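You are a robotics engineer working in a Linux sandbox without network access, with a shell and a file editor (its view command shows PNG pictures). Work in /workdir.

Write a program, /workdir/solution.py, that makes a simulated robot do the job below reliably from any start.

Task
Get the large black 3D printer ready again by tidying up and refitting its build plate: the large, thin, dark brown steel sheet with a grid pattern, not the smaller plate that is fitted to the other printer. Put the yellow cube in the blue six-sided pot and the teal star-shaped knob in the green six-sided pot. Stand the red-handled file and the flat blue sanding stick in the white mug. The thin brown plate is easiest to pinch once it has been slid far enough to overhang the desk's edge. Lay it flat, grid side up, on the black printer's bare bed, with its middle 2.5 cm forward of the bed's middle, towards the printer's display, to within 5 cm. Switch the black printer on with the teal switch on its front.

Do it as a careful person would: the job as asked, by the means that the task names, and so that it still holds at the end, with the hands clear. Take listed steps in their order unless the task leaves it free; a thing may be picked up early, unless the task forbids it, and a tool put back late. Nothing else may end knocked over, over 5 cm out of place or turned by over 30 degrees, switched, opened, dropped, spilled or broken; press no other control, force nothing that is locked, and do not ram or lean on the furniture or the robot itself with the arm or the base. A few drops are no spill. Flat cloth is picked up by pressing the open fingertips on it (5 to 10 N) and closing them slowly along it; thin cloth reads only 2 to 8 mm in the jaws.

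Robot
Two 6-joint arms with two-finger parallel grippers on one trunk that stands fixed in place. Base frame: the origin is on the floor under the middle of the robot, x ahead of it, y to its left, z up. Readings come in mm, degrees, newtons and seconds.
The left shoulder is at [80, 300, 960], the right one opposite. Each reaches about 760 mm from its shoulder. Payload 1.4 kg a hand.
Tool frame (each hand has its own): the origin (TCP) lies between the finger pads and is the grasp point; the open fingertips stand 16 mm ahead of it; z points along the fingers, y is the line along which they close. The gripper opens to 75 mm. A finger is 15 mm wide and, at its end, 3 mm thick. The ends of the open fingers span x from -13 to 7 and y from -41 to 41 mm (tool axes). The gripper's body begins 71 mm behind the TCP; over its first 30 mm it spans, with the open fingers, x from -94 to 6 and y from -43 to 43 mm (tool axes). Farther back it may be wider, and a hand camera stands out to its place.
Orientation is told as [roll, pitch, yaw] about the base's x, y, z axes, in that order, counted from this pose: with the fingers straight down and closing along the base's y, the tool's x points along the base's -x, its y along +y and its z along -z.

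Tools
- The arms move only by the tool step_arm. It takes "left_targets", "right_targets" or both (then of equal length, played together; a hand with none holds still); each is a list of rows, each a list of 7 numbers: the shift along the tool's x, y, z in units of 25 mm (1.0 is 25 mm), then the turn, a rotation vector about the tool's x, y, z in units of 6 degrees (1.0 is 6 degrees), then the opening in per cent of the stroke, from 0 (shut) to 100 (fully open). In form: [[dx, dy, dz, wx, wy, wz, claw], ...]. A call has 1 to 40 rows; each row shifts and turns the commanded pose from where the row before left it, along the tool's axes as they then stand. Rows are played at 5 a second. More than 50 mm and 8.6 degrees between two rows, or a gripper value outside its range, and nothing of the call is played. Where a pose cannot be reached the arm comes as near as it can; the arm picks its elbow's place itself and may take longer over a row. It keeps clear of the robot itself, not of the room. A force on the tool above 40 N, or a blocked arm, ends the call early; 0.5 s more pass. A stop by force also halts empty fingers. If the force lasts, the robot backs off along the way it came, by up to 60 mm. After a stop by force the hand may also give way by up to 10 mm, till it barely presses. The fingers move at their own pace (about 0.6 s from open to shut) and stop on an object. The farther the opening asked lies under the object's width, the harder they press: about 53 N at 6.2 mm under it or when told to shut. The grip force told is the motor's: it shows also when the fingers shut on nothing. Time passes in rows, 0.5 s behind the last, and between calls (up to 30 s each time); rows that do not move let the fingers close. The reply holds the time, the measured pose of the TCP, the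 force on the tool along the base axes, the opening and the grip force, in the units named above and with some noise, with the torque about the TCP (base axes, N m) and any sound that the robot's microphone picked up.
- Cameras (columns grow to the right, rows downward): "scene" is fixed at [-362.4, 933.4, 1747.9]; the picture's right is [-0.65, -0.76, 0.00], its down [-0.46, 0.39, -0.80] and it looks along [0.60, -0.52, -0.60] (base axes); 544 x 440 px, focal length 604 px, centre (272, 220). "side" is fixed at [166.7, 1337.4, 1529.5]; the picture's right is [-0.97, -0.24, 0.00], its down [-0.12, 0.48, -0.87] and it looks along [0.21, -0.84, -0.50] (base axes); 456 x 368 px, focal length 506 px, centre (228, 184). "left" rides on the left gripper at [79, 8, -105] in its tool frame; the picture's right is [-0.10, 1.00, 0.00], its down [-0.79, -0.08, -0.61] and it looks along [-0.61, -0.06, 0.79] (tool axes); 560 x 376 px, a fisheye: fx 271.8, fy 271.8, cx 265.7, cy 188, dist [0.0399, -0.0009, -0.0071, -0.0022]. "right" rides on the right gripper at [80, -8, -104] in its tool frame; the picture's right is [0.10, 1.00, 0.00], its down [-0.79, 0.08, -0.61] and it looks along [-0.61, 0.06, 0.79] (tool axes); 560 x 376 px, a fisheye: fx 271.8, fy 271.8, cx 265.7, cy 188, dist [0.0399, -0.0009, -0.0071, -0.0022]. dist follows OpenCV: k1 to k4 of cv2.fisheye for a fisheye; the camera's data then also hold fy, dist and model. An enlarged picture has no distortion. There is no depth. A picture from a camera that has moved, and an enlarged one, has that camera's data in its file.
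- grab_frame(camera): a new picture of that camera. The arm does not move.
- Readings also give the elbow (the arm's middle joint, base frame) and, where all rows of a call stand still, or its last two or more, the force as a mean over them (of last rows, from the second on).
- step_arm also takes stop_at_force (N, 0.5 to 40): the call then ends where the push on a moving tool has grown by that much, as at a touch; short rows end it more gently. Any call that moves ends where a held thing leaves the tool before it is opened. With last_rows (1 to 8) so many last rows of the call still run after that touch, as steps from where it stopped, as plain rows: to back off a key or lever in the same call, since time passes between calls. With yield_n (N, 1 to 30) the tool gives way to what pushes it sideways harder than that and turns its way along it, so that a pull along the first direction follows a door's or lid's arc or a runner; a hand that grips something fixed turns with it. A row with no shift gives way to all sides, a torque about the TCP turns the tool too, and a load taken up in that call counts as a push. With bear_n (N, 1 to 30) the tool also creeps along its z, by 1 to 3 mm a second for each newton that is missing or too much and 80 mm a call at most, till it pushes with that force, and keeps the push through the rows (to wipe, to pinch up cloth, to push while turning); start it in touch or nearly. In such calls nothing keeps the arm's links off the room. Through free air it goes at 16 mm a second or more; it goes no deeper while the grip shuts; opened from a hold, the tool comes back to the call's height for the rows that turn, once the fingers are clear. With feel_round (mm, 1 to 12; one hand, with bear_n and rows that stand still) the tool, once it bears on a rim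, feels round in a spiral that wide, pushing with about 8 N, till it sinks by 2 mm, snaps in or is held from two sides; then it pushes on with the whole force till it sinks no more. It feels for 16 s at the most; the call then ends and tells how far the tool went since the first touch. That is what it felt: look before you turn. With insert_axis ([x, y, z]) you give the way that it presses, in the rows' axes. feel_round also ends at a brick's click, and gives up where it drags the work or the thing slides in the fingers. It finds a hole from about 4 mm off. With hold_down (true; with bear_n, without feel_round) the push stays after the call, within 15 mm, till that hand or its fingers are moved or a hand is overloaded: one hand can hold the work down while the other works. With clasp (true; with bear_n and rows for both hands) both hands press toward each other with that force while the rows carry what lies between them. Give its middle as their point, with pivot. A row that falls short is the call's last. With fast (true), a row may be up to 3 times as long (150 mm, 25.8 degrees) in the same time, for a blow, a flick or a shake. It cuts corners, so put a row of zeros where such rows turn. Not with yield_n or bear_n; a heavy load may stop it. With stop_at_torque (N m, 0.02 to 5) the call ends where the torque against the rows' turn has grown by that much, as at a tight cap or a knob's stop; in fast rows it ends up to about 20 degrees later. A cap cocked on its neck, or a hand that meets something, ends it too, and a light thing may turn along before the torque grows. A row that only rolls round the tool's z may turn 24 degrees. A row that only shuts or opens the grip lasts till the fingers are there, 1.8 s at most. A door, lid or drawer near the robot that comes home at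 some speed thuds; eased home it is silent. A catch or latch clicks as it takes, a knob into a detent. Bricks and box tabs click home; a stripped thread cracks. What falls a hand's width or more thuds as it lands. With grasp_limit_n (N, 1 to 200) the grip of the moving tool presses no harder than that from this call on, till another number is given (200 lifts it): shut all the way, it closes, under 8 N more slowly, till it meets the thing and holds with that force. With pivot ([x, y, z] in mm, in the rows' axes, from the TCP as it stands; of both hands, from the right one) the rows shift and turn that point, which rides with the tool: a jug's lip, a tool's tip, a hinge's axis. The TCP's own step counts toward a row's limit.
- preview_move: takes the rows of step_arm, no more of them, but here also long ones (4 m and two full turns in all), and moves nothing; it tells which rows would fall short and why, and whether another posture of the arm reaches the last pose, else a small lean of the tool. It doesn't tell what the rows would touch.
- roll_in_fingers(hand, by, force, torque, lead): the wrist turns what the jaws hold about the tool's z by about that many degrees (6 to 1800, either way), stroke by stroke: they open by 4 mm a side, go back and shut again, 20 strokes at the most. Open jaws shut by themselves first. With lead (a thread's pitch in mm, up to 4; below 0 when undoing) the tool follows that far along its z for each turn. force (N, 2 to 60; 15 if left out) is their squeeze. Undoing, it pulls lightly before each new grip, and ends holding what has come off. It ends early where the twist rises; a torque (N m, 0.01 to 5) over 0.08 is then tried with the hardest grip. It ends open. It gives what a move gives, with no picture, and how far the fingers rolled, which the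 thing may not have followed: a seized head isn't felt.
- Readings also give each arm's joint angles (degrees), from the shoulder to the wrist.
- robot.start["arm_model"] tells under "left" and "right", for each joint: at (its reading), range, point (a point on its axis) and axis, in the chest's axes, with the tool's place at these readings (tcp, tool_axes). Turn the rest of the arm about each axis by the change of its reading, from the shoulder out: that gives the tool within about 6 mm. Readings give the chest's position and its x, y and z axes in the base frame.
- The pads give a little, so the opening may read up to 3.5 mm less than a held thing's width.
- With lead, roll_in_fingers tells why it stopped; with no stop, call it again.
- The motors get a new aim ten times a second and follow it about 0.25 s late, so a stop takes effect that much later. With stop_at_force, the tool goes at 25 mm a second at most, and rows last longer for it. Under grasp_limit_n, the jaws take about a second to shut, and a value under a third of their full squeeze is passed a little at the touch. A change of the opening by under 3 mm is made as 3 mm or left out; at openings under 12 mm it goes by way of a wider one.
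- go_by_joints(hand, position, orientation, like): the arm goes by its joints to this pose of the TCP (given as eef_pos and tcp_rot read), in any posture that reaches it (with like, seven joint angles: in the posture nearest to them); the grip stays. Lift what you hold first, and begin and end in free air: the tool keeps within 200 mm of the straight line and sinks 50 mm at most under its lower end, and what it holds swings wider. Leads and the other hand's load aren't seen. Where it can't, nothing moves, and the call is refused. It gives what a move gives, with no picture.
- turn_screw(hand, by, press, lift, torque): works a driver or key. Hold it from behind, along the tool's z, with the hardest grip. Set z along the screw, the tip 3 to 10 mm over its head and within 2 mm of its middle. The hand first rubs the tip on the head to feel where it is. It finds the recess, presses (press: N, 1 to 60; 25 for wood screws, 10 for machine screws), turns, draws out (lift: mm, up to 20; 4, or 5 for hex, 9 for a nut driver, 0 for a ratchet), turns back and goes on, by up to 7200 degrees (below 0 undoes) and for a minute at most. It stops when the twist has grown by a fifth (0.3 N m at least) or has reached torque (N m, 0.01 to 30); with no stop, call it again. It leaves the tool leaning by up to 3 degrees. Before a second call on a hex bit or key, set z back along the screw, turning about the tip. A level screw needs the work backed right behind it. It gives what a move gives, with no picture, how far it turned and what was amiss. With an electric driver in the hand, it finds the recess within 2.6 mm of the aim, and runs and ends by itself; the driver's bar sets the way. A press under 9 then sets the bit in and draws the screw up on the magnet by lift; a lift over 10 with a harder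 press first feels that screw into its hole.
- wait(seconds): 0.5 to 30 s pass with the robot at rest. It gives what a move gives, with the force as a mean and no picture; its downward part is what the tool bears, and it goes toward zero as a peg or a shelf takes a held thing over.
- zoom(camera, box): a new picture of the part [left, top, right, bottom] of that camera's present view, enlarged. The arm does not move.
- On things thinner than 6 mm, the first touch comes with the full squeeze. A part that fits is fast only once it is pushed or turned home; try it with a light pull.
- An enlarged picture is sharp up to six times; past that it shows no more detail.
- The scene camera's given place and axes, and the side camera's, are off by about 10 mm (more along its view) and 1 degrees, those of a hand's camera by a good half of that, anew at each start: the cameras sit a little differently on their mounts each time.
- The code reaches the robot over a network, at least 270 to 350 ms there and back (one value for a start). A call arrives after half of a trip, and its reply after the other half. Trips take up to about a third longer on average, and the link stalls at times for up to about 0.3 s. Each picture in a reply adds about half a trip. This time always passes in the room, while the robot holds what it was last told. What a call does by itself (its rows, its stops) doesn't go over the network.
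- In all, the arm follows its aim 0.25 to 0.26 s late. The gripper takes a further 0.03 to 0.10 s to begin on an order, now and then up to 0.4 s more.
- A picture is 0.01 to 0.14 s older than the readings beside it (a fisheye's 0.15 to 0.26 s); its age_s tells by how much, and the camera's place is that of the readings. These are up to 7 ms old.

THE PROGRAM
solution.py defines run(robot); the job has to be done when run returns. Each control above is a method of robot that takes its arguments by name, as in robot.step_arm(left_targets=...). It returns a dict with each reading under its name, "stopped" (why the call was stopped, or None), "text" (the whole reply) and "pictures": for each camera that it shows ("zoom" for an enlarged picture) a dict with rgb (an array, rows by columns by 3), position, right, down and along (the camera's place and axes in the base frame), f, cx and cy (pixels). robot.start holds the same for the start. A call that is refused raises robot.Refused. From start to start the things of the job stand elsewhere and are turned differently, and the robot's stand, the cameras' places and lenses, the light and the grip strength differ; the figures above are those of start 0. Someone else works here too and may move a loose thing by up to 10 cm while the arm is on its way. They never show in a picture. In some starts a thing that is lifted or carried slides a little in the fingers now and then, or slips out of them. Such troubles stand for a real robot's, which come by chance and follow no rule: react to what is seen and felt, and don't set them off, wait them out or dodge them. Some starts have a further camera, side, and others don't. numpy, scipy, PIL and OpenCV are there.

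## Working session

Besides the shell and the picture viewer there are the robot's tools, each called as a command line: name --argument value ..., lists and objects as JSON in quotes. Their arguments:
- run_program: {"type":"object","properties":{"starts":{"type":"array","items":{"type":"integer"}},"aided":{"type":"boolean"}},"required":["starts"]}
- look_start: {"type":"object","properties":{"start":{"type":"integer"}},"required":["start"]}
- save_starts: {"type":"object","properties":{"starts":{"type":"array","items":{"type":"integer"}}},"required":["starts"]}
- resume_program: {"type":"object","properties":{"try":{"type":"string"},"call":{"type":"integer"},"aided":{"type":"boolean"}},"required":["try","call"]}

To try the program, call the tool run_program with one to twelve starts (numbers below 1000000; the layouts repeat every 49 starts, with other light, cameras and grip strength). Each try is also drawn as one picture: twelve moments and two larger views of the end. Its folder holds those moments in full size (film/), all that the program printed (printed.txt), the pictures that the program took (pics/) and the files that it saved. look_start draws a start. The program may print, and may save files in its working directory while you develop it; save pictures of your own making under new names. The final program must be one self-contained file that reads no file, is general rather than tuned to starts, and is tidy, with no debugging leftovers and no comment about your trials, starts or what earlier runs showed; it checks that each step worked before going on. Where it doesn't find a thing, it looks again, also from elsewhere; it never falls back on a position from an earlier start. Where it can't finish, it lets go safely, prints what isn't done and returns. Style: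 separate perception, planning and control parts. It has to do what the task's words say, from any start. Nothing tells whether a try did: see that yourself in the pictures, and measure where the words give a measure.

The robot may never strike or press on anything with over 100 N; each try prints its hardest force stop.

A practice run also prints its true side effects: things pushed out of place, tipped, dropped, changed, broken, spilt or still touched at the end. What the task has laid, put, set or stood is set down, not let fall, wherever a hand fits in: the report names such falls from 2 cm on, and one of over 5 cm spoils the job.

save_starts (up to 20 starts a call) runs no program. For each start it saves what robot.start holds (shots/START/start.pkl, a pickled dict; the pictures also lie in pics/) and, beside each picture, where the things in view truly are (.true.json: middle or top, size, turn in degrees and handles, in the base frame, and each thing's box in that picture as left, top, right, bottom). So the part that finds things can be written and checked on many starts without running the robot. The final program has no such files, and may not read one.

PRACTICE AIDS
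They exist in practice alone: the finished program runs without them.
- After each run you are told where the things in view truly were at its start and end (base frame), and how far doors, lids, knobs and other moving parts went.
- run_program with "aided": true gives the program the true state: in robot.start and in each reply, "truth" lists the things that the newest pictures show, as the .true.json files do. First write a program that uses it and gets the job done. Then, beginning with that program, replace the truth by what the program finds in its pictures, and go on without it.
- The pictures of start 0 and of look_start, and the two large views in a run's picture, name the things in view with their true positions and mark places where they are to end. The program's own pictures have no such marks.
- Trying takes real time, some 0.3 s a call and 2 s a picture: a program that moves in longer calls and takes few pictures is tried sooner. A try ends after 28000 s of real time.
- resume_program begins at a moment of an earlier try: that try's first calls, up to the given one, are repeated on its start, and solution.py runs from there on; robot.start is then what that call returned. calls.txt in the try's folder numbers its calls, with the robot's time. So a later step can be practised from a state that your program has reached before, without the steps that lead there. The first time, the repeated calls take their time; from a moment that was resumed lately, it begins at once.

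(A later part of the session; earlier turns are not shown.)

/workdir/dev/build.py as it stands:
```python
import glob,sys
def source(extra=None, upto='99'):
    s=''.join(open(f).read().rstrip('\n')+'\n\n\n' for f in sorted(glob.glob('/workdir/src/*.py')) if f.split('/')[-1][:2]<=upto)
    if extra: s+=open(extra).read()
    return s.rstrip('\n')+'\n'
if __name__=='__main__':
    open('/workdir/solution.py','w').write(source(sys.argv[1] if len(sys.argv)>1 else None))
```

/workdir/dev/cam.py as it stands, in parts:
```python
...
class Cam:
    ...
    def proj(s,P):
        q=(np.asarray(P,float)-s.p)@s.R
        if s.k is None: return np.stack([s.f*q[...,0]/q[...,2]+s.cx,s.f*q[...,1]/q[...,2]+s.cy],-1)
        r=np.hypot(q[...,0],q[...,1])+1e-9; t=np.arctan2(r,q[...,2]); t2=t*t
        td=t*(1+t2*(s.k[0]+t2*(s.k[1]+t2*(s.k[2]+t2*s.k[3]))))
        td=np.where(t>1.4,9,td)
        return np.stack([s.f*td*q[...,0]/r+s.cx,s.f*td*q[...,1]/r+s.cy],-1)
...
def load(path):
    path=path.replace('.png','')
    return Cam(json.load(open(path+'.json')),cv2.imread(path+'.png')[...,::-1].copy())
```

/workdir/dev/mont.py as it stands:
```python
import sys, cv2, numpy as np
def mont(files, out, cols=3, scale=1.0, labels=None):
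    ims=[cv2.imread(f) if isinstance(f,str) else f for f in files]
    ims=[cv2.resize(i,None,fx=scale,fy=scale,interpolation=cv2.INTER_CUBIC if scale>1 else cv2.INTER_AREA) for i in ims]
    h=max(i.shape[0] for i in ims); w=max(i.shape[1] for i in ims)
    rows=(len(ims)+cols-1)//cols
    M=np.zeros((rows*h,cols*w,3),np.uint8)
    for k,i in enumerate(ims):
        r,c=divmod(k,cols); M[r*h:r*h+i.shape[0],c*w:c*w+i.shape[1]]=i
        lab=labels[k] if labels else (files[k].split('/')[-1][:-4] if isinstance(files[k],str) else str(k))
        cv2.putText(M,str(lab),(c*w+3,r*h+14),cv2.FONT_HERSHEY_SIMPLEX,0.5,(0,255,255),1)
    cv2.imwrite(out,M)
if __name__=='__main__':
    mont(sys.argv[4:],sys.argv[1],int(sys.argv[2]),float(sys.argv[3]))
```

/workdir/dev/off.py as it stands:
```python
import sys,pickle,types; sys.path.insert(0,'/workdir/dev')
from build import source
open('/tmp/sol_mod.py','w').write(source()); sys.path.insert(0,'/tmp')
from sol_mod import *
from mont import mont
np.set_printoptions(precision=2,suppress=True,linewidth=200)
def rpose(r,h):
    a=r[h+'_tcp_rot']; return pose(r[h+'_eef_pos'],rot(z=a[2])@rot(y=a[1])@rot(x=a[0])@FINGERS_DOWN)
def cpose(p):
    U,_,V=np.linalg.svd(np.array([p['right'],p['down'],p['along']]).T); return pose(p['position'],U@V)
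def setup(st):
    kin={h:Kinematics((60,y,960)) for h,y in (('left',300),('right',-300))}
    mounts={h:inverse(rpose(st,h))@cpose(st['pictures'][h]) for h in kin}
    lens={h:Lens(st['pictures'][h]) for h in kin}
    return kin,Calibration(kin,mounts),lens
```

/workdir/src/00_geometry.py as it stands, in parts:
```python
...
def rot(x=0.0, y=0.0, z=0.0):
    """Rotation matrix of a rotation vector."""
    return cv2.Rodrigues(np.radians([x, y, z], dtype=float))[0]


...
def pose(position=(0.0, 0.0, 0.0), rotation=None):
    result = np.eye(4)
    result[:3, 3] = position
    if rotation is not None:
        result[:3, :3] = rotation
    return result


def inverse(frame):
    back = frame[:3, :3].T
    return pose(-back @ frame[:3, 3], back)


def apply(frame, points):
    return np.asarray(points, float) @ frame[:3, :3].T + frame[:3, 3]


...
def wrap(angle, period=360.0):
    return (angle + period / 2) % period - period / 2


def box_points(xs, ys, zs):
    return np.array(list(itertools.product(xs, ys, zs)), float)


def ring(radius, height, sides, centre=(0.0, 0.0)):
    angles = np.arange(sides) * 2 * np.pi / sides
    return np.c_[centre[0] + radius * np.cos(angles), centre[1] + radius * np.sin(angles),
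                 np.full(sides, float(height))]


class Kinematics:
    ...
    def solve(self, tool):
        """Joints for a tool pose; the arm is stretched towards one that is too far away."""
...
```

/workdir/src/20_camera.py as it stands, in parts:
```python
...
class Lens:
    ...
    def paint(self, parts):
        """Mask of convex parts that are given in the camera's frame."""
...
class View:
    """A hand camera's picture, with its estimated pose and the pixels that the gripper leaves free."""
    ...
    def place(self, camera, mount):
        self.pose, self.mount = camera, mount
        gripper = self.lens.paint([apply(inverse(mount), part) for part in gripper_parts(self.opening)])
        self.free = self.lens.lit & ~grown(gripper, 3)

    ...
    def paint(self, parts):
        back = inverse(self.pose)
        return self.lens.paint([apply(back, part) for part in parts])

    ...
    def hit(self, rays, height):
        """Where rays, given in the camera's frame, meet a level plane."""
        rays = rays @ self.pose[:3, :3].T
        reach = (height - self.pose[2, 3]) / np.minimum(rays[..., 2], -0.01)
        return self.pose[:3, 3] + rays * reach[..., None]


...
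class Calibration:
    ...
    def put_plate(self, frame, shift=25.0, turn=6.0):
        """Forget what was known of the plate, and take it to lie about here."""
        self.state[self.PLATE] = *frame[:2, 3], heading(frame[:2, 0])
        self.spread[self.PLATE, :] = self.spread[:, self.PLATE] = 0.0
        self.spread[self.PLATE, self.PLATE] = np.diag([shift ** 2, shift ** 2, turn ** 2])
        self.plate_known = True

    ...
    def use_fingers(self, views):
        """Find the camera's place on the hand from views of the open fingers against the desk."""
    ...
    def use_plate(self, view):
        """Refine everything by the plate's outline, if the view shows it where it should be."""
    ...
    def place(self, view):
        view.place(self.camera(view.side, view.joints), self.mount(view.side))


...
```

run_program --starts '[12,0]' --aided true

```text
start 12: the program ran to its end; ended at 175 s after 106 calls; force stops 0; side effects: none; picture: runs/010_start12/film.png
truly, at the start (base frame, mm): test cube middle [586.0, 110.0, 754.0], turned -90.0 degrees; printed plant pot middle [413.0, 360.0, 768.0], turned -18.0 degrees; printed star knob middle [586.0, 40.0, 753.0], turned -90.0 degrees; printed plant pot middle [563.0, 280.0, 768.0], turned -128.0 degrees; hand file middle [466.0, 55.0, 747.0], turned -90.0 degrees; mug middle [798.0, 212.0, 787.0], turned -156.0 degrees; sanding stick middle [521.0, 60.0, 745.0], turned -90.0 degrees; build plate middle [519.0, 30.0, 746.0], turned -90.0 degrees; portal printer bed compartment top [728.0, -390.0, 885.0], turned -90.0 degrees; portal printer power switch middle [455.0, -258.0, 794.0], slid to 0.0 (shut 0.0, open 14.0); portal printer print button middle [461.0, -445.0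, 796.0], slid to -0.0 (shut 0.0, open 3.0); portal printer heat button middle [461.0, -485.0, 796.0], slid to -0.0 (shut 0.0, open 3.0); portal printer level button middle [461.0, -525.0, 796.0], slid to -0.0 (shut 0.0, open 3.0); middle desk unit top drawer middle [578.0, 132.0, 627.0], slid to 0.0 (shut 0.0, open 400.0); portal printer bed middle [740.0, -390.0, 875.0], slid to -70.0 (shut -70.0, open 90.0); left desk unit top drawer middle [578.0, 500.0, 627.0], slid to 0.0 (shut 0.0, open 400.0)
truly, at the end (base frame, mm): test cube middle [583.0, 103.0, 754.0], turned -90.0 degrees; printed plant pot middle [413.0, 360.0, 768.0], turned -18.0 degrees; printed star knob middle [582.0, 33.0, 753.0], turned -90.0 degrees; printed plant pot middle [563.0, 280.0, 768.0], turned -128.0 degrees; hand file middle [463.0, 49.0, 747.0], turned -90.0 degrees; mug middle [798.0, 212.0, 787.0], turned -156.0 degrees; sanding stick middle [517.0, 54.0, 745.0], turned -90.0 degrees; build plate middle [515.0, 24.0, 746.0], turned -90.0 degrees; portal printer bed compartment top [728.0, -390.0, 885.0], turned -90.0 degrees; portal printer power switch middle [455.0, -258.0, 794.0], slid to 0.0 (shut 0.0, open 14.0); middle desk unit top drawer middle [578.0, 132.0, 627.0], slid to 0.0 (shut 0.0, open 400.0); portal printer level button middle [461.0, -525.0, 796.0], slid to -0.0 (shut 0.0, open 3.0); portal printer heat button middle [461.0, -485.0, 796.0], slid to -0.0 (shut 0.0, open 3.0); portal printer print button middle [461.0, -445.0, 796.0], slid to -0.0 (shut 0.0, open 3.0); middle desk unit fourth drawer middle [578.0, 132.0, 525.0], slid to 0.0 (shut 0.0, open 400.0); filament spool middle [525.0, -768.0, 858.0], turned -172.0 degrees
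truly, parts that move: portal printer power switch slides from 0 (shut) to 14 (open) mm: 0 at the start, 0 to 0 on the way, 0 at the end; portal printer print button slides from 0 (shut) to 3 (open) mm: -0 at the start, -0 to -0 on the way, -0 at the end; portal printer heat button slides from 0 (shut) to 3 (open) mm: -0 at the start, -0 to -0 on the way, -0 at the end; portal printer level button slides from 0 (shut) to 3 (open) mm: -0 at the start, -0 to -0 on the way, -0 at the end; middle desk unit top drawer slides from 0 (shut) to 400 (open) mm: 0 at the start, 0 to 0 on the way, 0 at the end; portal printer bed slides from -70 (shut) to 90 (open) mm: -70 at the start, -70 to -70 on the way, -70 at the end; left desk unit top drawer slides from 0 (shut) to 400 (open) mm: 0 at the start, 0 to 0 on the way, 0 at the end; portal printer gantry slides from 0 (shut) to 250 (open) mm: 250 at the start, 250 to 250 on the way, 250 at the end
spot [ 13.5 -20. ]
F4 lim 200 g 61 up tilt 1 z [773.0, 792.0] dz -6.8 M 0.42 w 24.5 g 59.6; 
F4 lim 30 g 27 up tilt 2 z [769.0, 793.0] dz -9.1 M 0.35 w 24.8 g 27.5; 
F2 lim 22 g 17 up tilt 3 z [762.0, 794.0] dz -11.9 M 0.38 w 25.1 g 19.4; 
F3 lim 16 g 17 up tilt 4 z [761.0, 795.0] dz -12.6 M 0.37 w 25.1 g 18.0; 
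F3 lim 11 g 12 up tilt 8 z [740.0, 792.0] dz -23.5 M 0.34 w 26.0 g 14.3; 
F1 lim 200 g 60 up tilt 1 z [775.0, 793.0] dz -5.5 M 0.42 w 24.5 g 59.5; 
F2 lim 200 g 60 up tilt 1 z [771.0, 790.0] dz -6.2 M 0.4 w 24.5 g 59.8;

start 0: the program ran to its end; ended at 180 s after 110 calls; force stops 0; side effects: none; picture: runs/010_start0/film.png
truly, at the start (base frame, mm): test cube middle [505.0, 253.0, 754.0], turned -90.0 degrees; printed plant pot middle [388.0, 392.0, 768.0], turned -175.0 degrees; printed star knob middle [505.0, 183.0, 753.0], turned -90.0 degrees; printed plant pot middle [485.0, 533.0, 768.0], turned -100.0 degrees; hand file middle [385.0, 198.0, 747.0], turned -90.0 degrees; mug middle [690.0, 475.0, 787.0], turned -96.0 degrees; sanding stick middle [440.0, 203.0, 745.0], turned -90.0 degrees; build plate middle [438.0, 173.0, 746.0], turned -90.0 degrees; portal printer bed compartment top [678.0, -290.0, 885.0], turned -90.0 degrees; portal printer power switch middle [405.0, -158.0, 794.0], slid to 0.0 (shut 0.0, open 14.0); portal printer print button middle [411.0, -345.0, 796.0], slid to -0.0 (shut 0.0, open 3.0); portal printer heat button middle [411.0, -385.0, 796.0], slid to -0.0 (shut 0.0, open 3.0); portal printer level button middle [411.0, -425.0, 796.0], slid to -0.0 (shut 0.0, open 3.0); portal printer bed middle [690.0, -290.0, 875.0], slid to -70.0 (shut -70.0, open 90.0); middle desk unit top drawer middle [528.0, 232.0, 627.0], slid to 0.0 (shut 0.0, open 400.0); filament spool middle [475.0, -668.0, 858.0], turned -172.0 degrees
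truly, at the end (base frame, mm): test cube middle [502.0, 251.0, 754.0], turned -91.0 degrees; printed plant pot middle [388.0, 392.0, 768.0], turned -175.0 degrees; printed star knob middle [505.0, 181.0, 753.0], turned -90.0 degrees; printed plant pot middle [485.0, 533.0, 768.0], turned -100.0 degrees; hand file middle [385.0, 197.0, 747.0], turned -89.0 degrees; mug middle [690.0, 475.0, 787.0], turned -96.0 degrees; sanding stick middle [438.0, 201.0, 745.0], turned -90.0 degrees; build plate middle [436.0, 171.0, 746.0], turned -91.0 degrees; portal printer bed compartment top [678.0, -290.0, 885.0], turned -90.0 degrees; portal printer power switch middle [405.0, -158.0, 794.0], slid to 0.0 (shut 0.0, open 14.0); portal printer level button middle [411.0, -425.0, 796.0], slid to -0.0 (shut 0.0, open 3.0); middle desk unit top drawer middle [528.0, 232.0, 627.0], slid to 0.0 (shut 0.0, open 400.0); portal printer heat button middle [411.0, -385.0, 796.0], slid to -0.0 (shut 0.0, open 3.0); filament spool middle [475.0, -668.0, 858.0], turned -172.0 degrees; portal printer print button middle [411.0, -345.0, 796.0], slid to -0.0 (shut 0.0, open 3.0); spool stand front roller middle [421.0, -676.0, 762.0], turned to 0.4 degrees (shut 0.0, open 360.0)
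truly, parts that move: portal printer power switch slides from 0 (shut) to 14 (open) mm: 0 at the start, 0 to 0 on the way, 0 at the end; portal printer print button slides from 0 (shut) to 3 (open) mm: -0 at the start, -0 to -0 on the way, -0 at the end; portal printer heat button slides from 0 (shut) to 3 (open) mm: -0 at the start, -0 to -0 on the way, -0 at the end; portal printer level button slides from 0 (shut) to 3 (open) mm: -0 at the start, -0 to -0 on the way, -0 at the end; portal printer bed slides from -70 (shut) to 90 (open) mm: -70 at the start, -70 to -70 on the way, -70 at the end; middle desk unit top drawer slides from 0 (shut) to 400 (open) mm: 0 at the start, 0 to 0 on the way, 0 at the end; portal printer gantry slides from 0 (shut) to 250 (open) mm: 250 at the start, 250 to 250 on the way, 250 at the end; portal printer print head slides from -135 (shut) to 135 (open) mm: 130 at the start, 130 to 130 on the way, 130 at the end
spot [  74.5 -423. ]
F6 lim 200 g 52 up tilt 1 z [776.0, 794.0] dz -6.1 M 0.41 w 24.6 g 52.7; 
F6 lim 30 g 27 up tilt 1 z [773.0, 793.0] dz -6.0 M 0.4 w 24.8 g 27.5; 
F8 lim 22 g 21 up tilt 2 z [772.0, 795.0] dz -6.4 M 0.44 w 24.8 g 20.9; 
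F5 lim 16 g 16 up tilt 9 z [740.0, 794.0] dz -23.4 M 0.33 w 26.0 g 17.7; 
F6 lim 11 g 10 up tilt 9 z [740.0, 794.0] dz -22.9 M 0.21 w 26.0 g 10.8; 
F9 lim 200 g 53 up tilt 1 z [776.0, 794.0] dz -5.0 M 0.44 w 24.6 g 53.3; 
F5 lim 200 g 53 up tilt 0 z [779.0, 794.0] dz -2.9 M 0.41 w 24.6 g 53.1;
```

```bash
cd /workdir && python3 - <<'E'
import sys; sys.path.insert(0,'dev')
from cam import *; from mont import mont
import glob
ims=[]
for r,sw in (('008_start0',(405,-158,794)),('008_start3',(455,-358,794)),('008_start5',(455,-158,794))):
    fs=sorted(glob.glob(f'runs/{r}/pics/0[1-9]*_right.png'))
    for f in fs[1:3]:
        c=load(f);u,v=c.proj(sw).astype(int);im=c.rgb[max(0,v-45):v+45,max(0,u-45):u+45,::-1]
        ims.append(cv2.resize((255*(im/255.)**.6).astype(np.uint8),(280,280),interpolation=cv2.INTER_CUBIC))
mont(ims,'v/a.png',6,1,list(range(6)))
g=lambda f:(255*(cv2.imread(f)/255.)**.6).astype(np.uint8)
fs=sorted(glob.glob('runs/008_start0/pics/0[1-9]*_right.png'))
mont([g(f) for f in fs]+[g('runs/006_start0/pics/%s_zoom.png'%k) for k in ('012','014')],'v/b.png',3,1,fs+['a','b'])
a,b=cv2.imread('v/a.png'),cv2.imread('v/b.png');w=min(a.shape[1],b.shape[1])
cv2.imwrite('v/m.png',np.vstack([a[:,:w],b[:,:w]]))
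E
```

```text
(no output)
```

View /workdir/v/m.png

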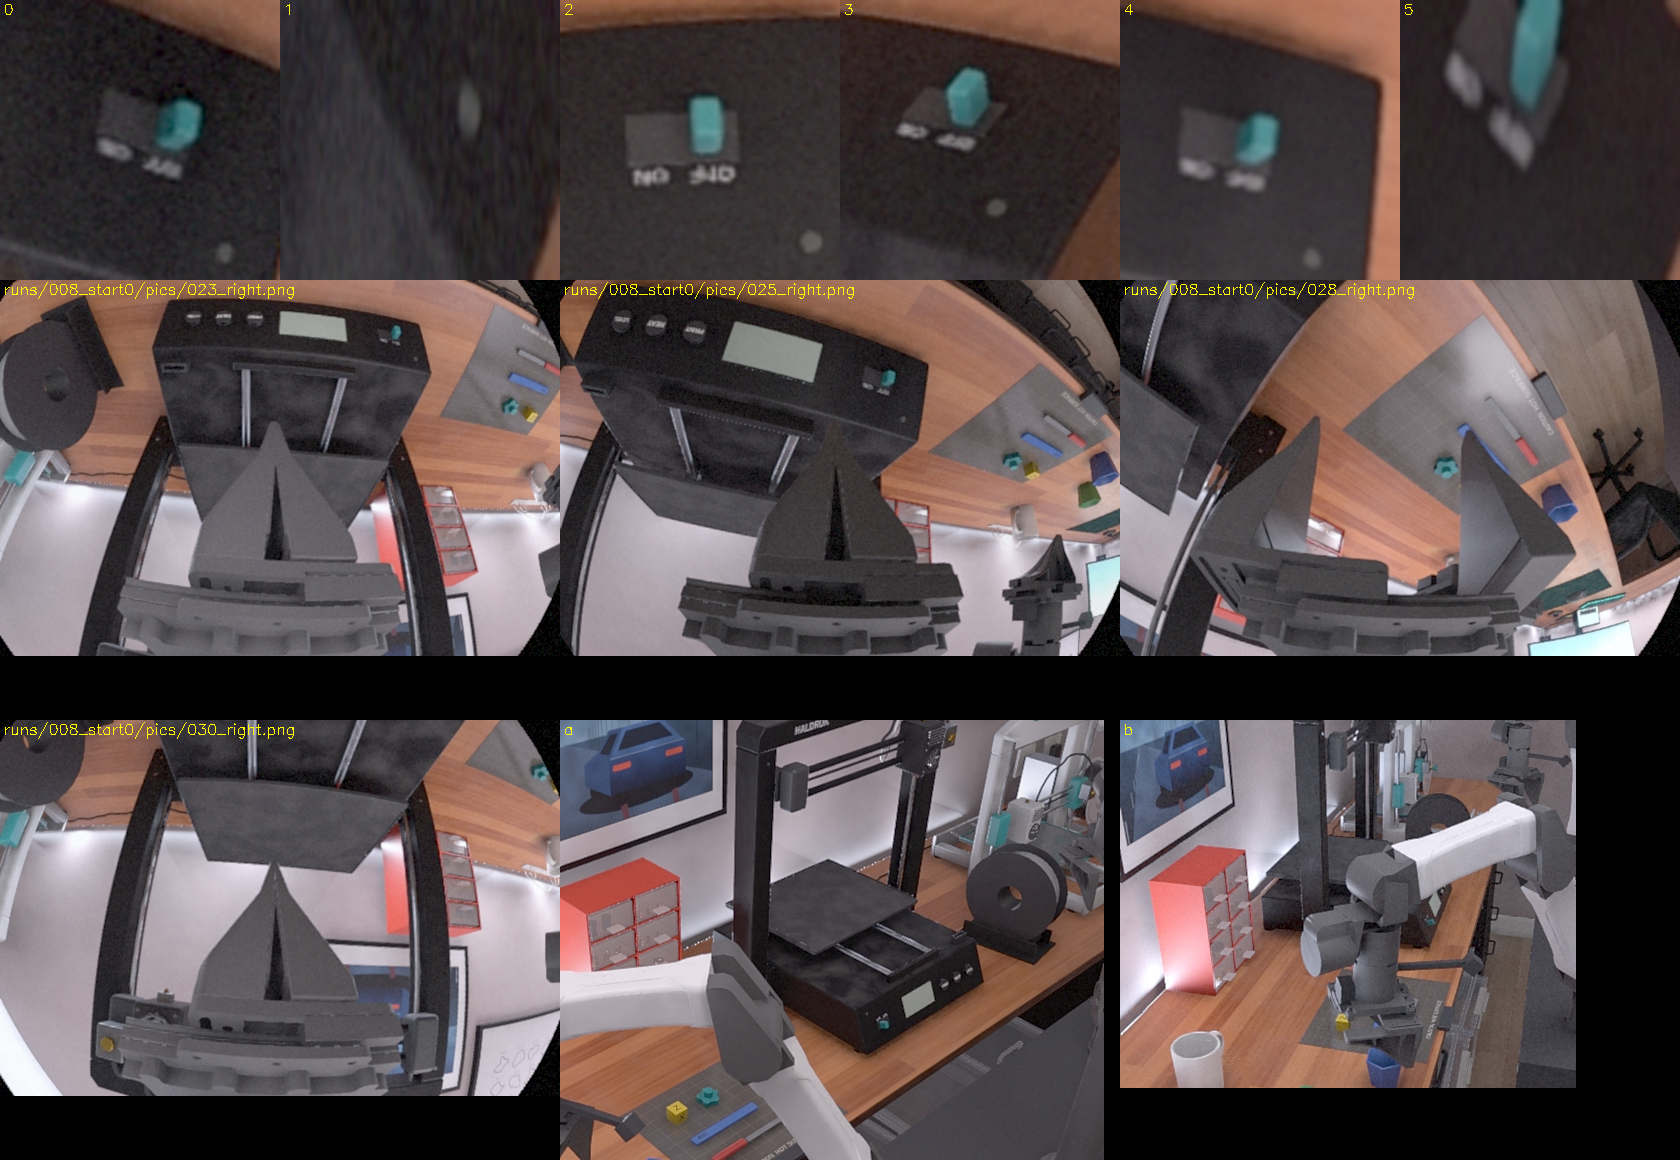

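```bash
cd /workdir && cat > dev/col2.py <<'E'
from off import *
import glob
def replay(run,upto=99):
    st,pics,log=pickle.load(open(run+'/log.pkl','rb'));st['pictures']=pics
    kin,cal,lens=setup(st);T0={}
    views=[]
    for side,p,w,truth in log[:upto]:
        tool=cpose(p)@inverse(cal.mounts[side]);v=View(side,lens[side],p['rgb'],kin[side].solve(tool),w);v.truth=truth;v.raw=p['rgb'];views.append(v)
    for t in st['truth']+[t for v in views[:7] for t in v.truth]: T0.setdefault((t['name'],tuple(t.get('centre',t.get('top')))),t)
    T0=list(T0.values())
    pc=np.array([t for t in T0 if t['name']=='build plate'][0]['centre'])+[12.5,0,0]
    o=[v for v in views if v.side=='left' and v.opening>70][:2];cal.use_fingers(o)
    cal.put_plate(pose(pc),0.1,0.1);cal.spread[15,15]=cal.spread[16,16]=cal.spread[35,35]=cal.spread[36,36]=400
    for v in views: cal.place(v);cal.use_plate(v)
    for v in views:
        if not v.saw_plate: cal.place(v)
    return cal,views,T0,pc
if __name__=='__main__':
  S={}
  for run in sorted(glob.glob('runs/00[89]_*')):
    cal,views,T0,pc=replay(run,7)
    for v in views:
        if v.side!='left': continue
        for t in T0:
            n=t['name'];c=np.array(t.get('centre',(0,0,0)),float);F=pose((c[0],c[1],0),rot(z=t.get('yaw',0)))
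            if n=='test cube': P=box_points((-11,11),(-11,11),(742,765))
            elif n=='printed star knob': P=ring(12,752,8)
            elif n=='sanding stick': P=box_points((-66,66),(-6,6),(747,))
            elif n=='hand file': P=box_points((-75,-15),(-3,3),(750,))
            elif n=='printed plant pot': P=np.r_[ring(32,794,6),ring(22,744,6)]
            elif n=='mug': P=np.r_[ring(34,832,12,(-19,0)),ring(34,745,12,(-19,0))]
            elif n=='build plate': P=box_points((-140,-120),(-100,130),(741,))
            else: continue
            m=v.paint([apply(F,P)])&v.free
            if m.sum()<40: continue
            h=v.hue[m];s=v.saturation[m];val=v.value[m]
            if n=='printed plant pot': n='blue' if np.median(h)>180 else 'green'
            if n=='hand file': h=wrap(h)
            if n in('mug','build plate'): h=v.warmth[m]
            S.setdefault(n,[]).append(np.r_[np.percentile(h,(3,10,50,90,97)),np.percentile(s,(3,10,50,90))*100,np.percentile(val,(3,50,97))])
        m=v.wood&v.free&(v.hit(v.lens.rays,740)[...,0]>pc[0]-100)
        S.setdefault('wood',[]).append(np.r_[np.percentile(v.hue[m],(3,10,50,90,97)),np.percentile(v.saturation[m],(3,10,50,90))*100,np.percentile(v.value[m],(3,50,97))])
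  np.set_printoptions(precision=0)
  for n,a in S.items():
    a=np.array(a);print(n,len(a))
    for q in (3,50,97): print('   ',q,np.percentile(a,q,axis=0))
E
python3 dev/col2.py
```

```text
test cube 70
    3 [ 34.  36.  38.  39.  39.  57.  62.  70.  73.  46.  89. 162.]
    50 [ 39.  40.  42.  43.  43.  65.  69.  78.  86.  62. 136. 184.]
    97 [ 42.  43.  45.  46.  46.  72.  76.  83.  93.  92. 205. 245.]
printed star knob 63
    3 [179. 179. 181. 181. 182.  51.  52.  55.  64.  40.  64.  81.]
    50 [182. 182. 183. 184. 185.  61.  63.  66.  78.  56.  84. 105.]
    97 [187. 188. 189. 190. 190.  67.  68.  72.  84.  80. 117. 145.]
green 58
    3 [ 36.  46.  77. 120. 122.  23.  28.  52.  57.  17.  39.  68.]
    50 [ 46.  63. 119. 127. 129.  36.  42.  55.  62.  33.  55.  92.]
    97 [104. 126. 131. 135. 137.  42.  49.  59.  71.  52.  75. 119.]
hand file 62
    3 [ -3.  -2.  -2.  -1.  -1.  61.  61.  63.  65. 114. 126. 129.]
    50 [ -1.  -0.  -0.   0.   1.  67.  68.  70.  72. 134. 147. 152.]
    97 [  1.   1.   1.   2.   2.  74.  75.  77.  78. 176. 196. 203.]
mug 66
    3 [ -4.  -2.  11.  17.  19.   3.   3.  10.  15.  73. 107. 132.]
    50 [ 10.  12.  26.  32.  34.   9.  10.  18.  23.  99. 135. 173.]
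    97 [ 25.  28.  35.  41.  45.  26.  26.  28.  33. 129. 174. 225.]
sanding stick 66
    3 [223. 223. 223. 225. 225.  48.  51.  58.  61.  80. 108. 113.]
    50 [224. 224. 225. 226. 227.  53.  57.  62.  64. 105. 136. 144.]
    97 [225. 226. 227. 229. 230.  59.  62.  67.  69. 139. 188. 197.]
build plate 70
    3 [-4. -3.  2.  4.  5.  5.  6.  8. 10. 52. 57. 64.]
    50 [ 7.  8. 11. 14. 15. 11. 12. 16. 19. 65. 72. 82.]
    97 [ 14.  14.  18.  27.  33.  20.  20.  25.  33.  88.  95. 159.]
wood 76
    3 [  9.  11.  14.  16.  17.  38.  44.  58.  65.  71. 122. 149.]
    50 [ 11.  13.  16.  17.  18.  47.  55.  63.  71.  93. 153. 184.]
    97 [ 13.  15.  18.  19.  20.  60.  66.  71.  76. 121. 191. 228.]
blue 50
    3 [221. 221. 223. 229. 236.  25.  31.  46.  69.  28.  48.  80.]
    50 [222. 222. 225. 264. 298.  34.  38.  70.  82.  39.  65. 113.]
    97 [223. 224. 246. 292. 332.  44.  53.  75.  91.  54.  91. 144.]
```

```bash
cd /workdir && ls -la . src dev && wc -l src/*.py && cat src/00_geometry.py src/10_shapes.py
```

```text
.:
total 76
drwxr-xr-x  9 agent agent  4096 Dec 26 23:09 .
drwxr-xr-x 22 root  root   4096 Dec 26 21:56 ..
drwxr-xr-x  2 agent agent  4096 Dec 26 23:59 dev
drwxr-xr-x  2 agent agent  4096 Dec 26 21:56 pics
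drwxr-xr-x 24 agent agent  4096 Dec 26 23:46 runs
drwxr-xr-x 62 agent agent  4096 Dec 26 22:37 shots
-rw-r--r--  1 agent agent 37037 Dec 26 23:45 solution.py
drwxr-xr-x  2 agent agent  4096 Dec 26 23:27 src
drwxr-xr-x  3 agent agent  4096 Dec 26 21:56 start0
drwxr-xr-x  2 agent agent  4096 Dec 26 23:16 v

dev:
total 108
drwxr-xr-x 2 agent agent 4096 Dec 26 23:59 .
drwxr-xr-x 9 agent agent 4096 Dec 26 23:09 ..
-rw-r--r-- 1 agent agent  366 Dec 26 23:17 build.py
-rw-r--r-- 1 agent agent 1771 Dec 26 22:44 cam.py
-rw-r--r-- 1 agent agent 1427 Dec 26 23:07 col.py
-rw-r--r-- 1 agent agent 2636 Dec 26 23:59 col2.py
-rw-r--r-- 1 agent agent 1859 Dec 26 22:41 e1.py
-rw-r--r-- 1 agent agent 2191 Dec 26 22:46 e2.py
-rw-r--r-- 1 agent agent 1799 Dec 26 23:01 e3.py
-rw-r--r-- 1 agent agent 3804 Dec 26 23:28 e4.py
-rw-r--r-- 1 agent agent 4295 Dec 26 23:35 e5.py
-rw-r--r-- 1 agent agent 4143 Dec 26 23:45 e6.py
-rw-r--r-- 1 agent agent 1711 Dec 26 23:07 fing.py
-rw-r--r-- 1 agent agent 2709 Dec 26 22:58 fit1.py
-rw-r--r-- 1 agent agent 2340 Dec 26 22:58 fit2.py
-rw-r--r-- 1 agent agent  981 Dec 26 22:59 fr.py
-rw-r--r-- 1 agent agent  961 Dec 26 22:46 kin.py
-rw-r--r-- 1 agent agent 1109 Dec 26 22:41 lib0.py
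-rw-r--r-- 1 agent agent  833 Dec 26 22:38 mont.py
-rw-r--r-- 1 agent agent 2318 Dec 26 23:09 mountstat.py
-rw-r--r-- 1 agent agent  753 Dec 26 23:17 off.py
-rw-r--r-- 1 agent agent 1322 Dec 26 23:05 pr.py
-rw-r--r-- 1 agent agent 1037 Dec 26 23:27 t1.py
-rw-r--r-- 1 agent agent  664 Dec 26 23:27 t2.py
-rw-r--r-- 1 agent agent 1017 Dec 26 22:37 tab.py

src:
total 52
drwxr-xr-x 2 agent agent  4096 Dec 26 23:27 .
drwxr-xr-x 9 agent agent  4096 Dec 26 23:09 ..
-rw-r--r-- 1 agent agent  6462 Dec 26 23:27 00_geometry.py
-rw-r--r-- 1 agent agent  2656 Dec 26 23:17 10_shapes.py
-rw-r--r-- 1 agent agent 13024 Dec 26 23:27 20_camera.py
-rw-r--r-- 1 agent agent  6260 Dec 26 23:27 40_planning.py
-rw-r--r-- 1 agent agent  4492 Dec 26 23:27 50_control.py
  165 src/00_geometry.py
   54 src/10_shapes.py
  261 src/20_camera.py
  124 src/40_planning.py
  100 src/50_control.py
  704 total
"""Tidy a 3D printer's build plate, lay it on the printer's bed and switch the printer on.

Units are millimetres and degrees; poses are 4 x 4 matrices in the robot's base frame.
Parts: geometry and known shapes, perception, planning, control, and the job itself.
"""
import itertools
import math
from dataclasses import dataclass, replace

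import cv2
import numpy as np
from scipy.ndimage import map_coordinates
from scipy.optimize import least_squares

# ======================================================================================
# Geometry
# ======================================================================================

UP = np.array([0.0, 0.0, 1.0])
FINGERS_DOWN = np.diag([-1.0, 1.0, -1.0])


def rot(x=0.0, y=0.0, z=0.0):
    """Rotation matrix of a rotation vector."""
    return cv2.Rodrigues(np.radians([x, y, z], dtype=float))[0]


def rotvec(matrix):
    return np.degrees(cv2.Rodrigues(np.ascontiguousarray(matrix[:3, :3]))[0].ravel())


def pose(position=(0.0, 0.0, 0.0), rotation=None):
    result = np.eye(4)
    result[:3, 3] = position
    if rotation is not None:
        result[:3, :3] = rotation
    return result


def inverse(frame):
    back = frame[:3, :3].T
    return pose(-back @ frame[:3, 3], back)


def apply(frame, points):
    return np.asarray(points, float) @ frame[:3, :3].T + frame[:3, 3]


def shifted(frame, by):
    return pose(frame[:3, 3] + by, frame[:3, :3])


def nudge(six):
    """Small pose from three shifts and a rotation vector."""
    return pose(six[:3], rot(*six[3:]))


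def difference(start, end):
    """The six numbers that nudge start onto end, in start's axes."""
    step = inverse(start) @ end
    return np.r_[step[:3, 3], rotvec(step)]


def gap(start, end):
    """Distance between two poses, with a degree counted as five millimetres."""
    step = difference(start, end)
    return max(np.linalg.norm(step[:3]), 5 * np.linalg.norm(step[3:]))


def between(start, end, part):
    turn = rotvec(start[:3, :3].T @ end[:3, :3])
    return pose(start[:3, 3] + part * (end[:3, 3] - start[:3, 3]), start[:3, :3] @ rot(*(part * turn)))


def hand_axes(yaw, pitch=0.0, lean=0.0):
    """Fingers pitched away from the camera's side and leant along the closing line."""
    return rot(z=yaw) @ rot(x=lean) @ rot(y=-pitch) @ FINGERS_DOWN


def heading(vector):
    return math.degrees(math.atan2(vector[1], vector[0]))


def wrap(angle, period=360.0):
    return (angle + period / 2) % period - period / 2


def box_points(xs, ys, zs):
    return np.array(list(itertools.product(xs, ys, zs)), float)


def ring(radius, height, sides, centre=(0.0, 0.0)):
    angles = np.arange(sides) * 2 * np.pi / sides
    return np.c_[centre[0] + radius * np.cos(angles), centre[1] + radius * np.sin(angles),
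                 np.full(sides, float(height))]


class Kinematics:
    """One arm. Joints: azimuth, shoulder, elbow, wrist pitch, wrist bend and roll."""

    SHOULDER_OUT, UPPER_ARM, FOREARM, ELBOW_KINK = 20.0, 264.0, 252.3, 13.7
    WRIST_LINK, HAND_LENGTH, TCP_OFFSET = 74.0, 166.2, 44.2
    LOW = np.array([-140.0, -88.0, 24.0, -88.0, -88.0, -118.0])
    HIGH = np.array([140.0, 118.0, 175.0, 88.0, 88.0, 118.0])

    def __init__(self, root):
        self.root = np.asarray(root, float)

    def chain(self, joints):
        """Tool pose; elbow, wrist and hand joints; the axis of the wrist's bend."""
        azimuth, shoulder, elbow, pitch, bend, roll = np.radians(joints)
        out = np.array([math.cos(azimuth), math.sin(azimuth), 0.0])
        across = np.array([-out[1], out[0], 0.0])

        def along(angle):
            return math.sin(angle) * out + math.cos(angle) * UP

        link = shoulder + elbow + pitch
        at_elbow = self.root + self.SHOULDER_OUT * out + self.UPPER_ARM * along(shoulder)
        at_wrist = at_elbow + self.FOREARM * along(shoulder + elbow - math.radians(self.ELBOW_KINK))
        at_hand = at_wrist + self.WRIST_LINK * along(link)
        z = math.cos(bend) * along(link) + math.sin(bend) * across
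        x0 = along(link + math.pi / 2)
        y0 = math.cos(bend) * across - math.sin(bend) * along(link)
        x = math.cos(roll) * x0 + math.sin(roll) * y0
        y = math.cos(roll) * y0 - math.sin(roll) * x0
        tool = pose(at_hand + self.HAND_LENGTH * z + self.TCP_OFFSET * x, np.array([x, y, z]).T)
        return tool, (at_elbow, at_wrist, at_hand), x0

    def forward(self, joints):
        return self.chain(joints)[0]

    def solve(self, tool):
        """Joints for a tool pose; the arm is stretched towards one that is too far away."""
        x, y, z = tool[:3, :3].T
        hand = tool[:3, 3] - self.TCP_OFFSET * x - self.HAND_LENGTH * z - self.root
        azimuth = math.atan2(hand[1], hand[0])
        cos, sin = math.cos(azimuth), math.sin(azimuth)
        bend = math.asin(max(-1.0, min(1.0, z[1] * cos - z[0] * sin)))
        link = math.atan2(z[0] * cos + z[1] * sin, z[2]) % (2 * math.pi)
        out = math.hypot(hand[0], hand[1]) - self.SHOULDER_OUT - self.WRIST_LINK * math.sin(link)
        up = hand[2] - self.WRIST_LINK * math.cos(link)
        span, a, b = math.hypot(out, up), self.UPPER_ARM, self.FOREARM
        fold = math.acos(max(-1.0, min(1.0, (span * span - a * a - b * b) / (2 * a * b))))
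        shoulder = math.atan2(out, up) - math.atan2(b * math.sin(fold), a + b * math.cos(fold))
        elbow = fold + math.radians(self.ELBOW_KINK)
        x0 = np.array([cos * math.cos(link), sin * math.cos(link), -math.sin(link)])
        roll = math.atan2(-(y @ x0), x @ x0)
        return np.degrees([azimuth, shoulder, elbow, link - shoulder - elbow, bend, roll])

    def margin(self, joints):
        """Degrees left to the joints' ends; the elbow's end is taken short of the stretched arm."""
        return min((joints - self.LOW).min(), (self.HIGH - joints).min())

    def gravity_torques(self, joints):
        """Rough torque of the arm's own weight on the three pitch joints, in N m."""
        azimuth = math.radians(joints[0])
        out = np.array([math.cos(azimuth), math.sin(azimuth), 0.0])
        tool, (elbow, wrist, hand), _ = self.chain(joints)
        e, w, h, t = ((p - self.root) @ out - self.SHOULDER_OUT for p in (elbow, wrist, hand, tool[:3, 3]))
        masses = np.array([1.3, 1.0, 0.85, 0.7])
        places = np.array([e / 2, (e + w) / 2, h, (h + t) / 2])
        return 9.8e-3 * np.array([masses @ places, masses[1:] @ (places[1:] - e), masses[2:] @ (places[2:] - w)])


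# ======================================================================================
# Known shapes
# ======================================================================================

DESK = 740.0              # The world's frame is put where the desk top is seen, at this height.
PLATE_TOP = DESK + 1.0
SHEET_DEPTH, SHEET_WIDTH = 250.0, 300.0
TAB_DEPTH, TAB_WIDTH, TAB_HEIGHT = 25.0, 80.0, 12.0
TAB_X = -(SHEET_DEPTH + TAB_DEPTH) / 2   # The plate's origin is under the middle of its sheet.
FULL_OPENING, TIP = 75.0, 16.0

FINGER_Z = np.array([-53.0, -41.0, -30.0, -25.0, -20.0, -15.0, -10.0, -5.0, 0.0, 5.0, 10.0, 13.0])
FINGER_THICKNESS = np.array([23.7, 19.0, 14.4, 12.5, 10.3, 8.2, 6.6, 5.7, 4.8, 3.8, 2.8, 2.4])
FINGER_FACE = 6.3


def gripper_parts(opening):
    """Convex pieces of the gripper that its own camera sees, in the tool's frame."""
    half = opening / 2
    slices = ((16.0, -4.0, 2.0), (10.0, -15.0, 2.8), (-10.0, -27.0, 6.6), (-30.0, -39.0, 14.4),
              (-53.0, -55.0, 23.7), (-72.0, -70.0, 21.0))
    parts = [box_points((-94.0, 8.0), (-46.0, 46.0), (-100.0, -64.0))]
    for side in (-1, 1):
        rims = [box_points((back, FINGER_FACE), (side * half, side * (half + thick)), (z,)) for z, back, thick in slices]
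        parts += [np.r_[a, b] for a, b in zip(rims, rims[1:])]
    return parts


def finger_outline(opening):
    """Points on the fingers' outer edges and tips, and the direction in which each edge runs."""
    z = np.linspace(-50.0, 12.0, 32)
    thick = np.interp(z, FINGER_Z, FINGER_THICKNESS)
    points, runs = [], []
    for side in (-1, 1):
        points.append(np.c_[np.full(32, FINGER_FACE), side * (opening / 2 + thick), z])
        runs.append(-side * np.c_[np.zeros(32), side * np.gradient(thick, z), np.ones(32)])
        points.append(np.tile([6.0, side * (opening / 2 + 0.7), 15.3], (4, 1)))
        runs.append(np.tile([0.0, 1.0, 0.0], (4, 1)))
    return np.concatenate(points), np.concatenate(runs)


def plate_outline():
    """Points round the sheet, bar the tab, and the direction in which each edge runs."""
    x, y = SHEET_DEPTH / 2, SHEET_WIDTH / 2
    corners = np.array([[-x, -y, 0.7], [-x, y, 0.7], [x, y, 0.7], [x, -y, 0.7]])
    points, runs = [], []
    for start, end in zip(corners, np.roll(corners, -1, axis=0)):
        points.append(start + np.linspace(0.03, 0.97, 40)[:, None] * (end - start))
        runs.append(np.tile((end - start) / np.linalg.norm(end - start), (40, 1)))
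    points, runs = np.concatenate(points), np.concatenate(runs)
    free = (points[:, 0] > 1 - x) | (np.abs(points[:, 1]) > TAB_WIDTH / 2 + 15)
    return points[free], runs[free]
```

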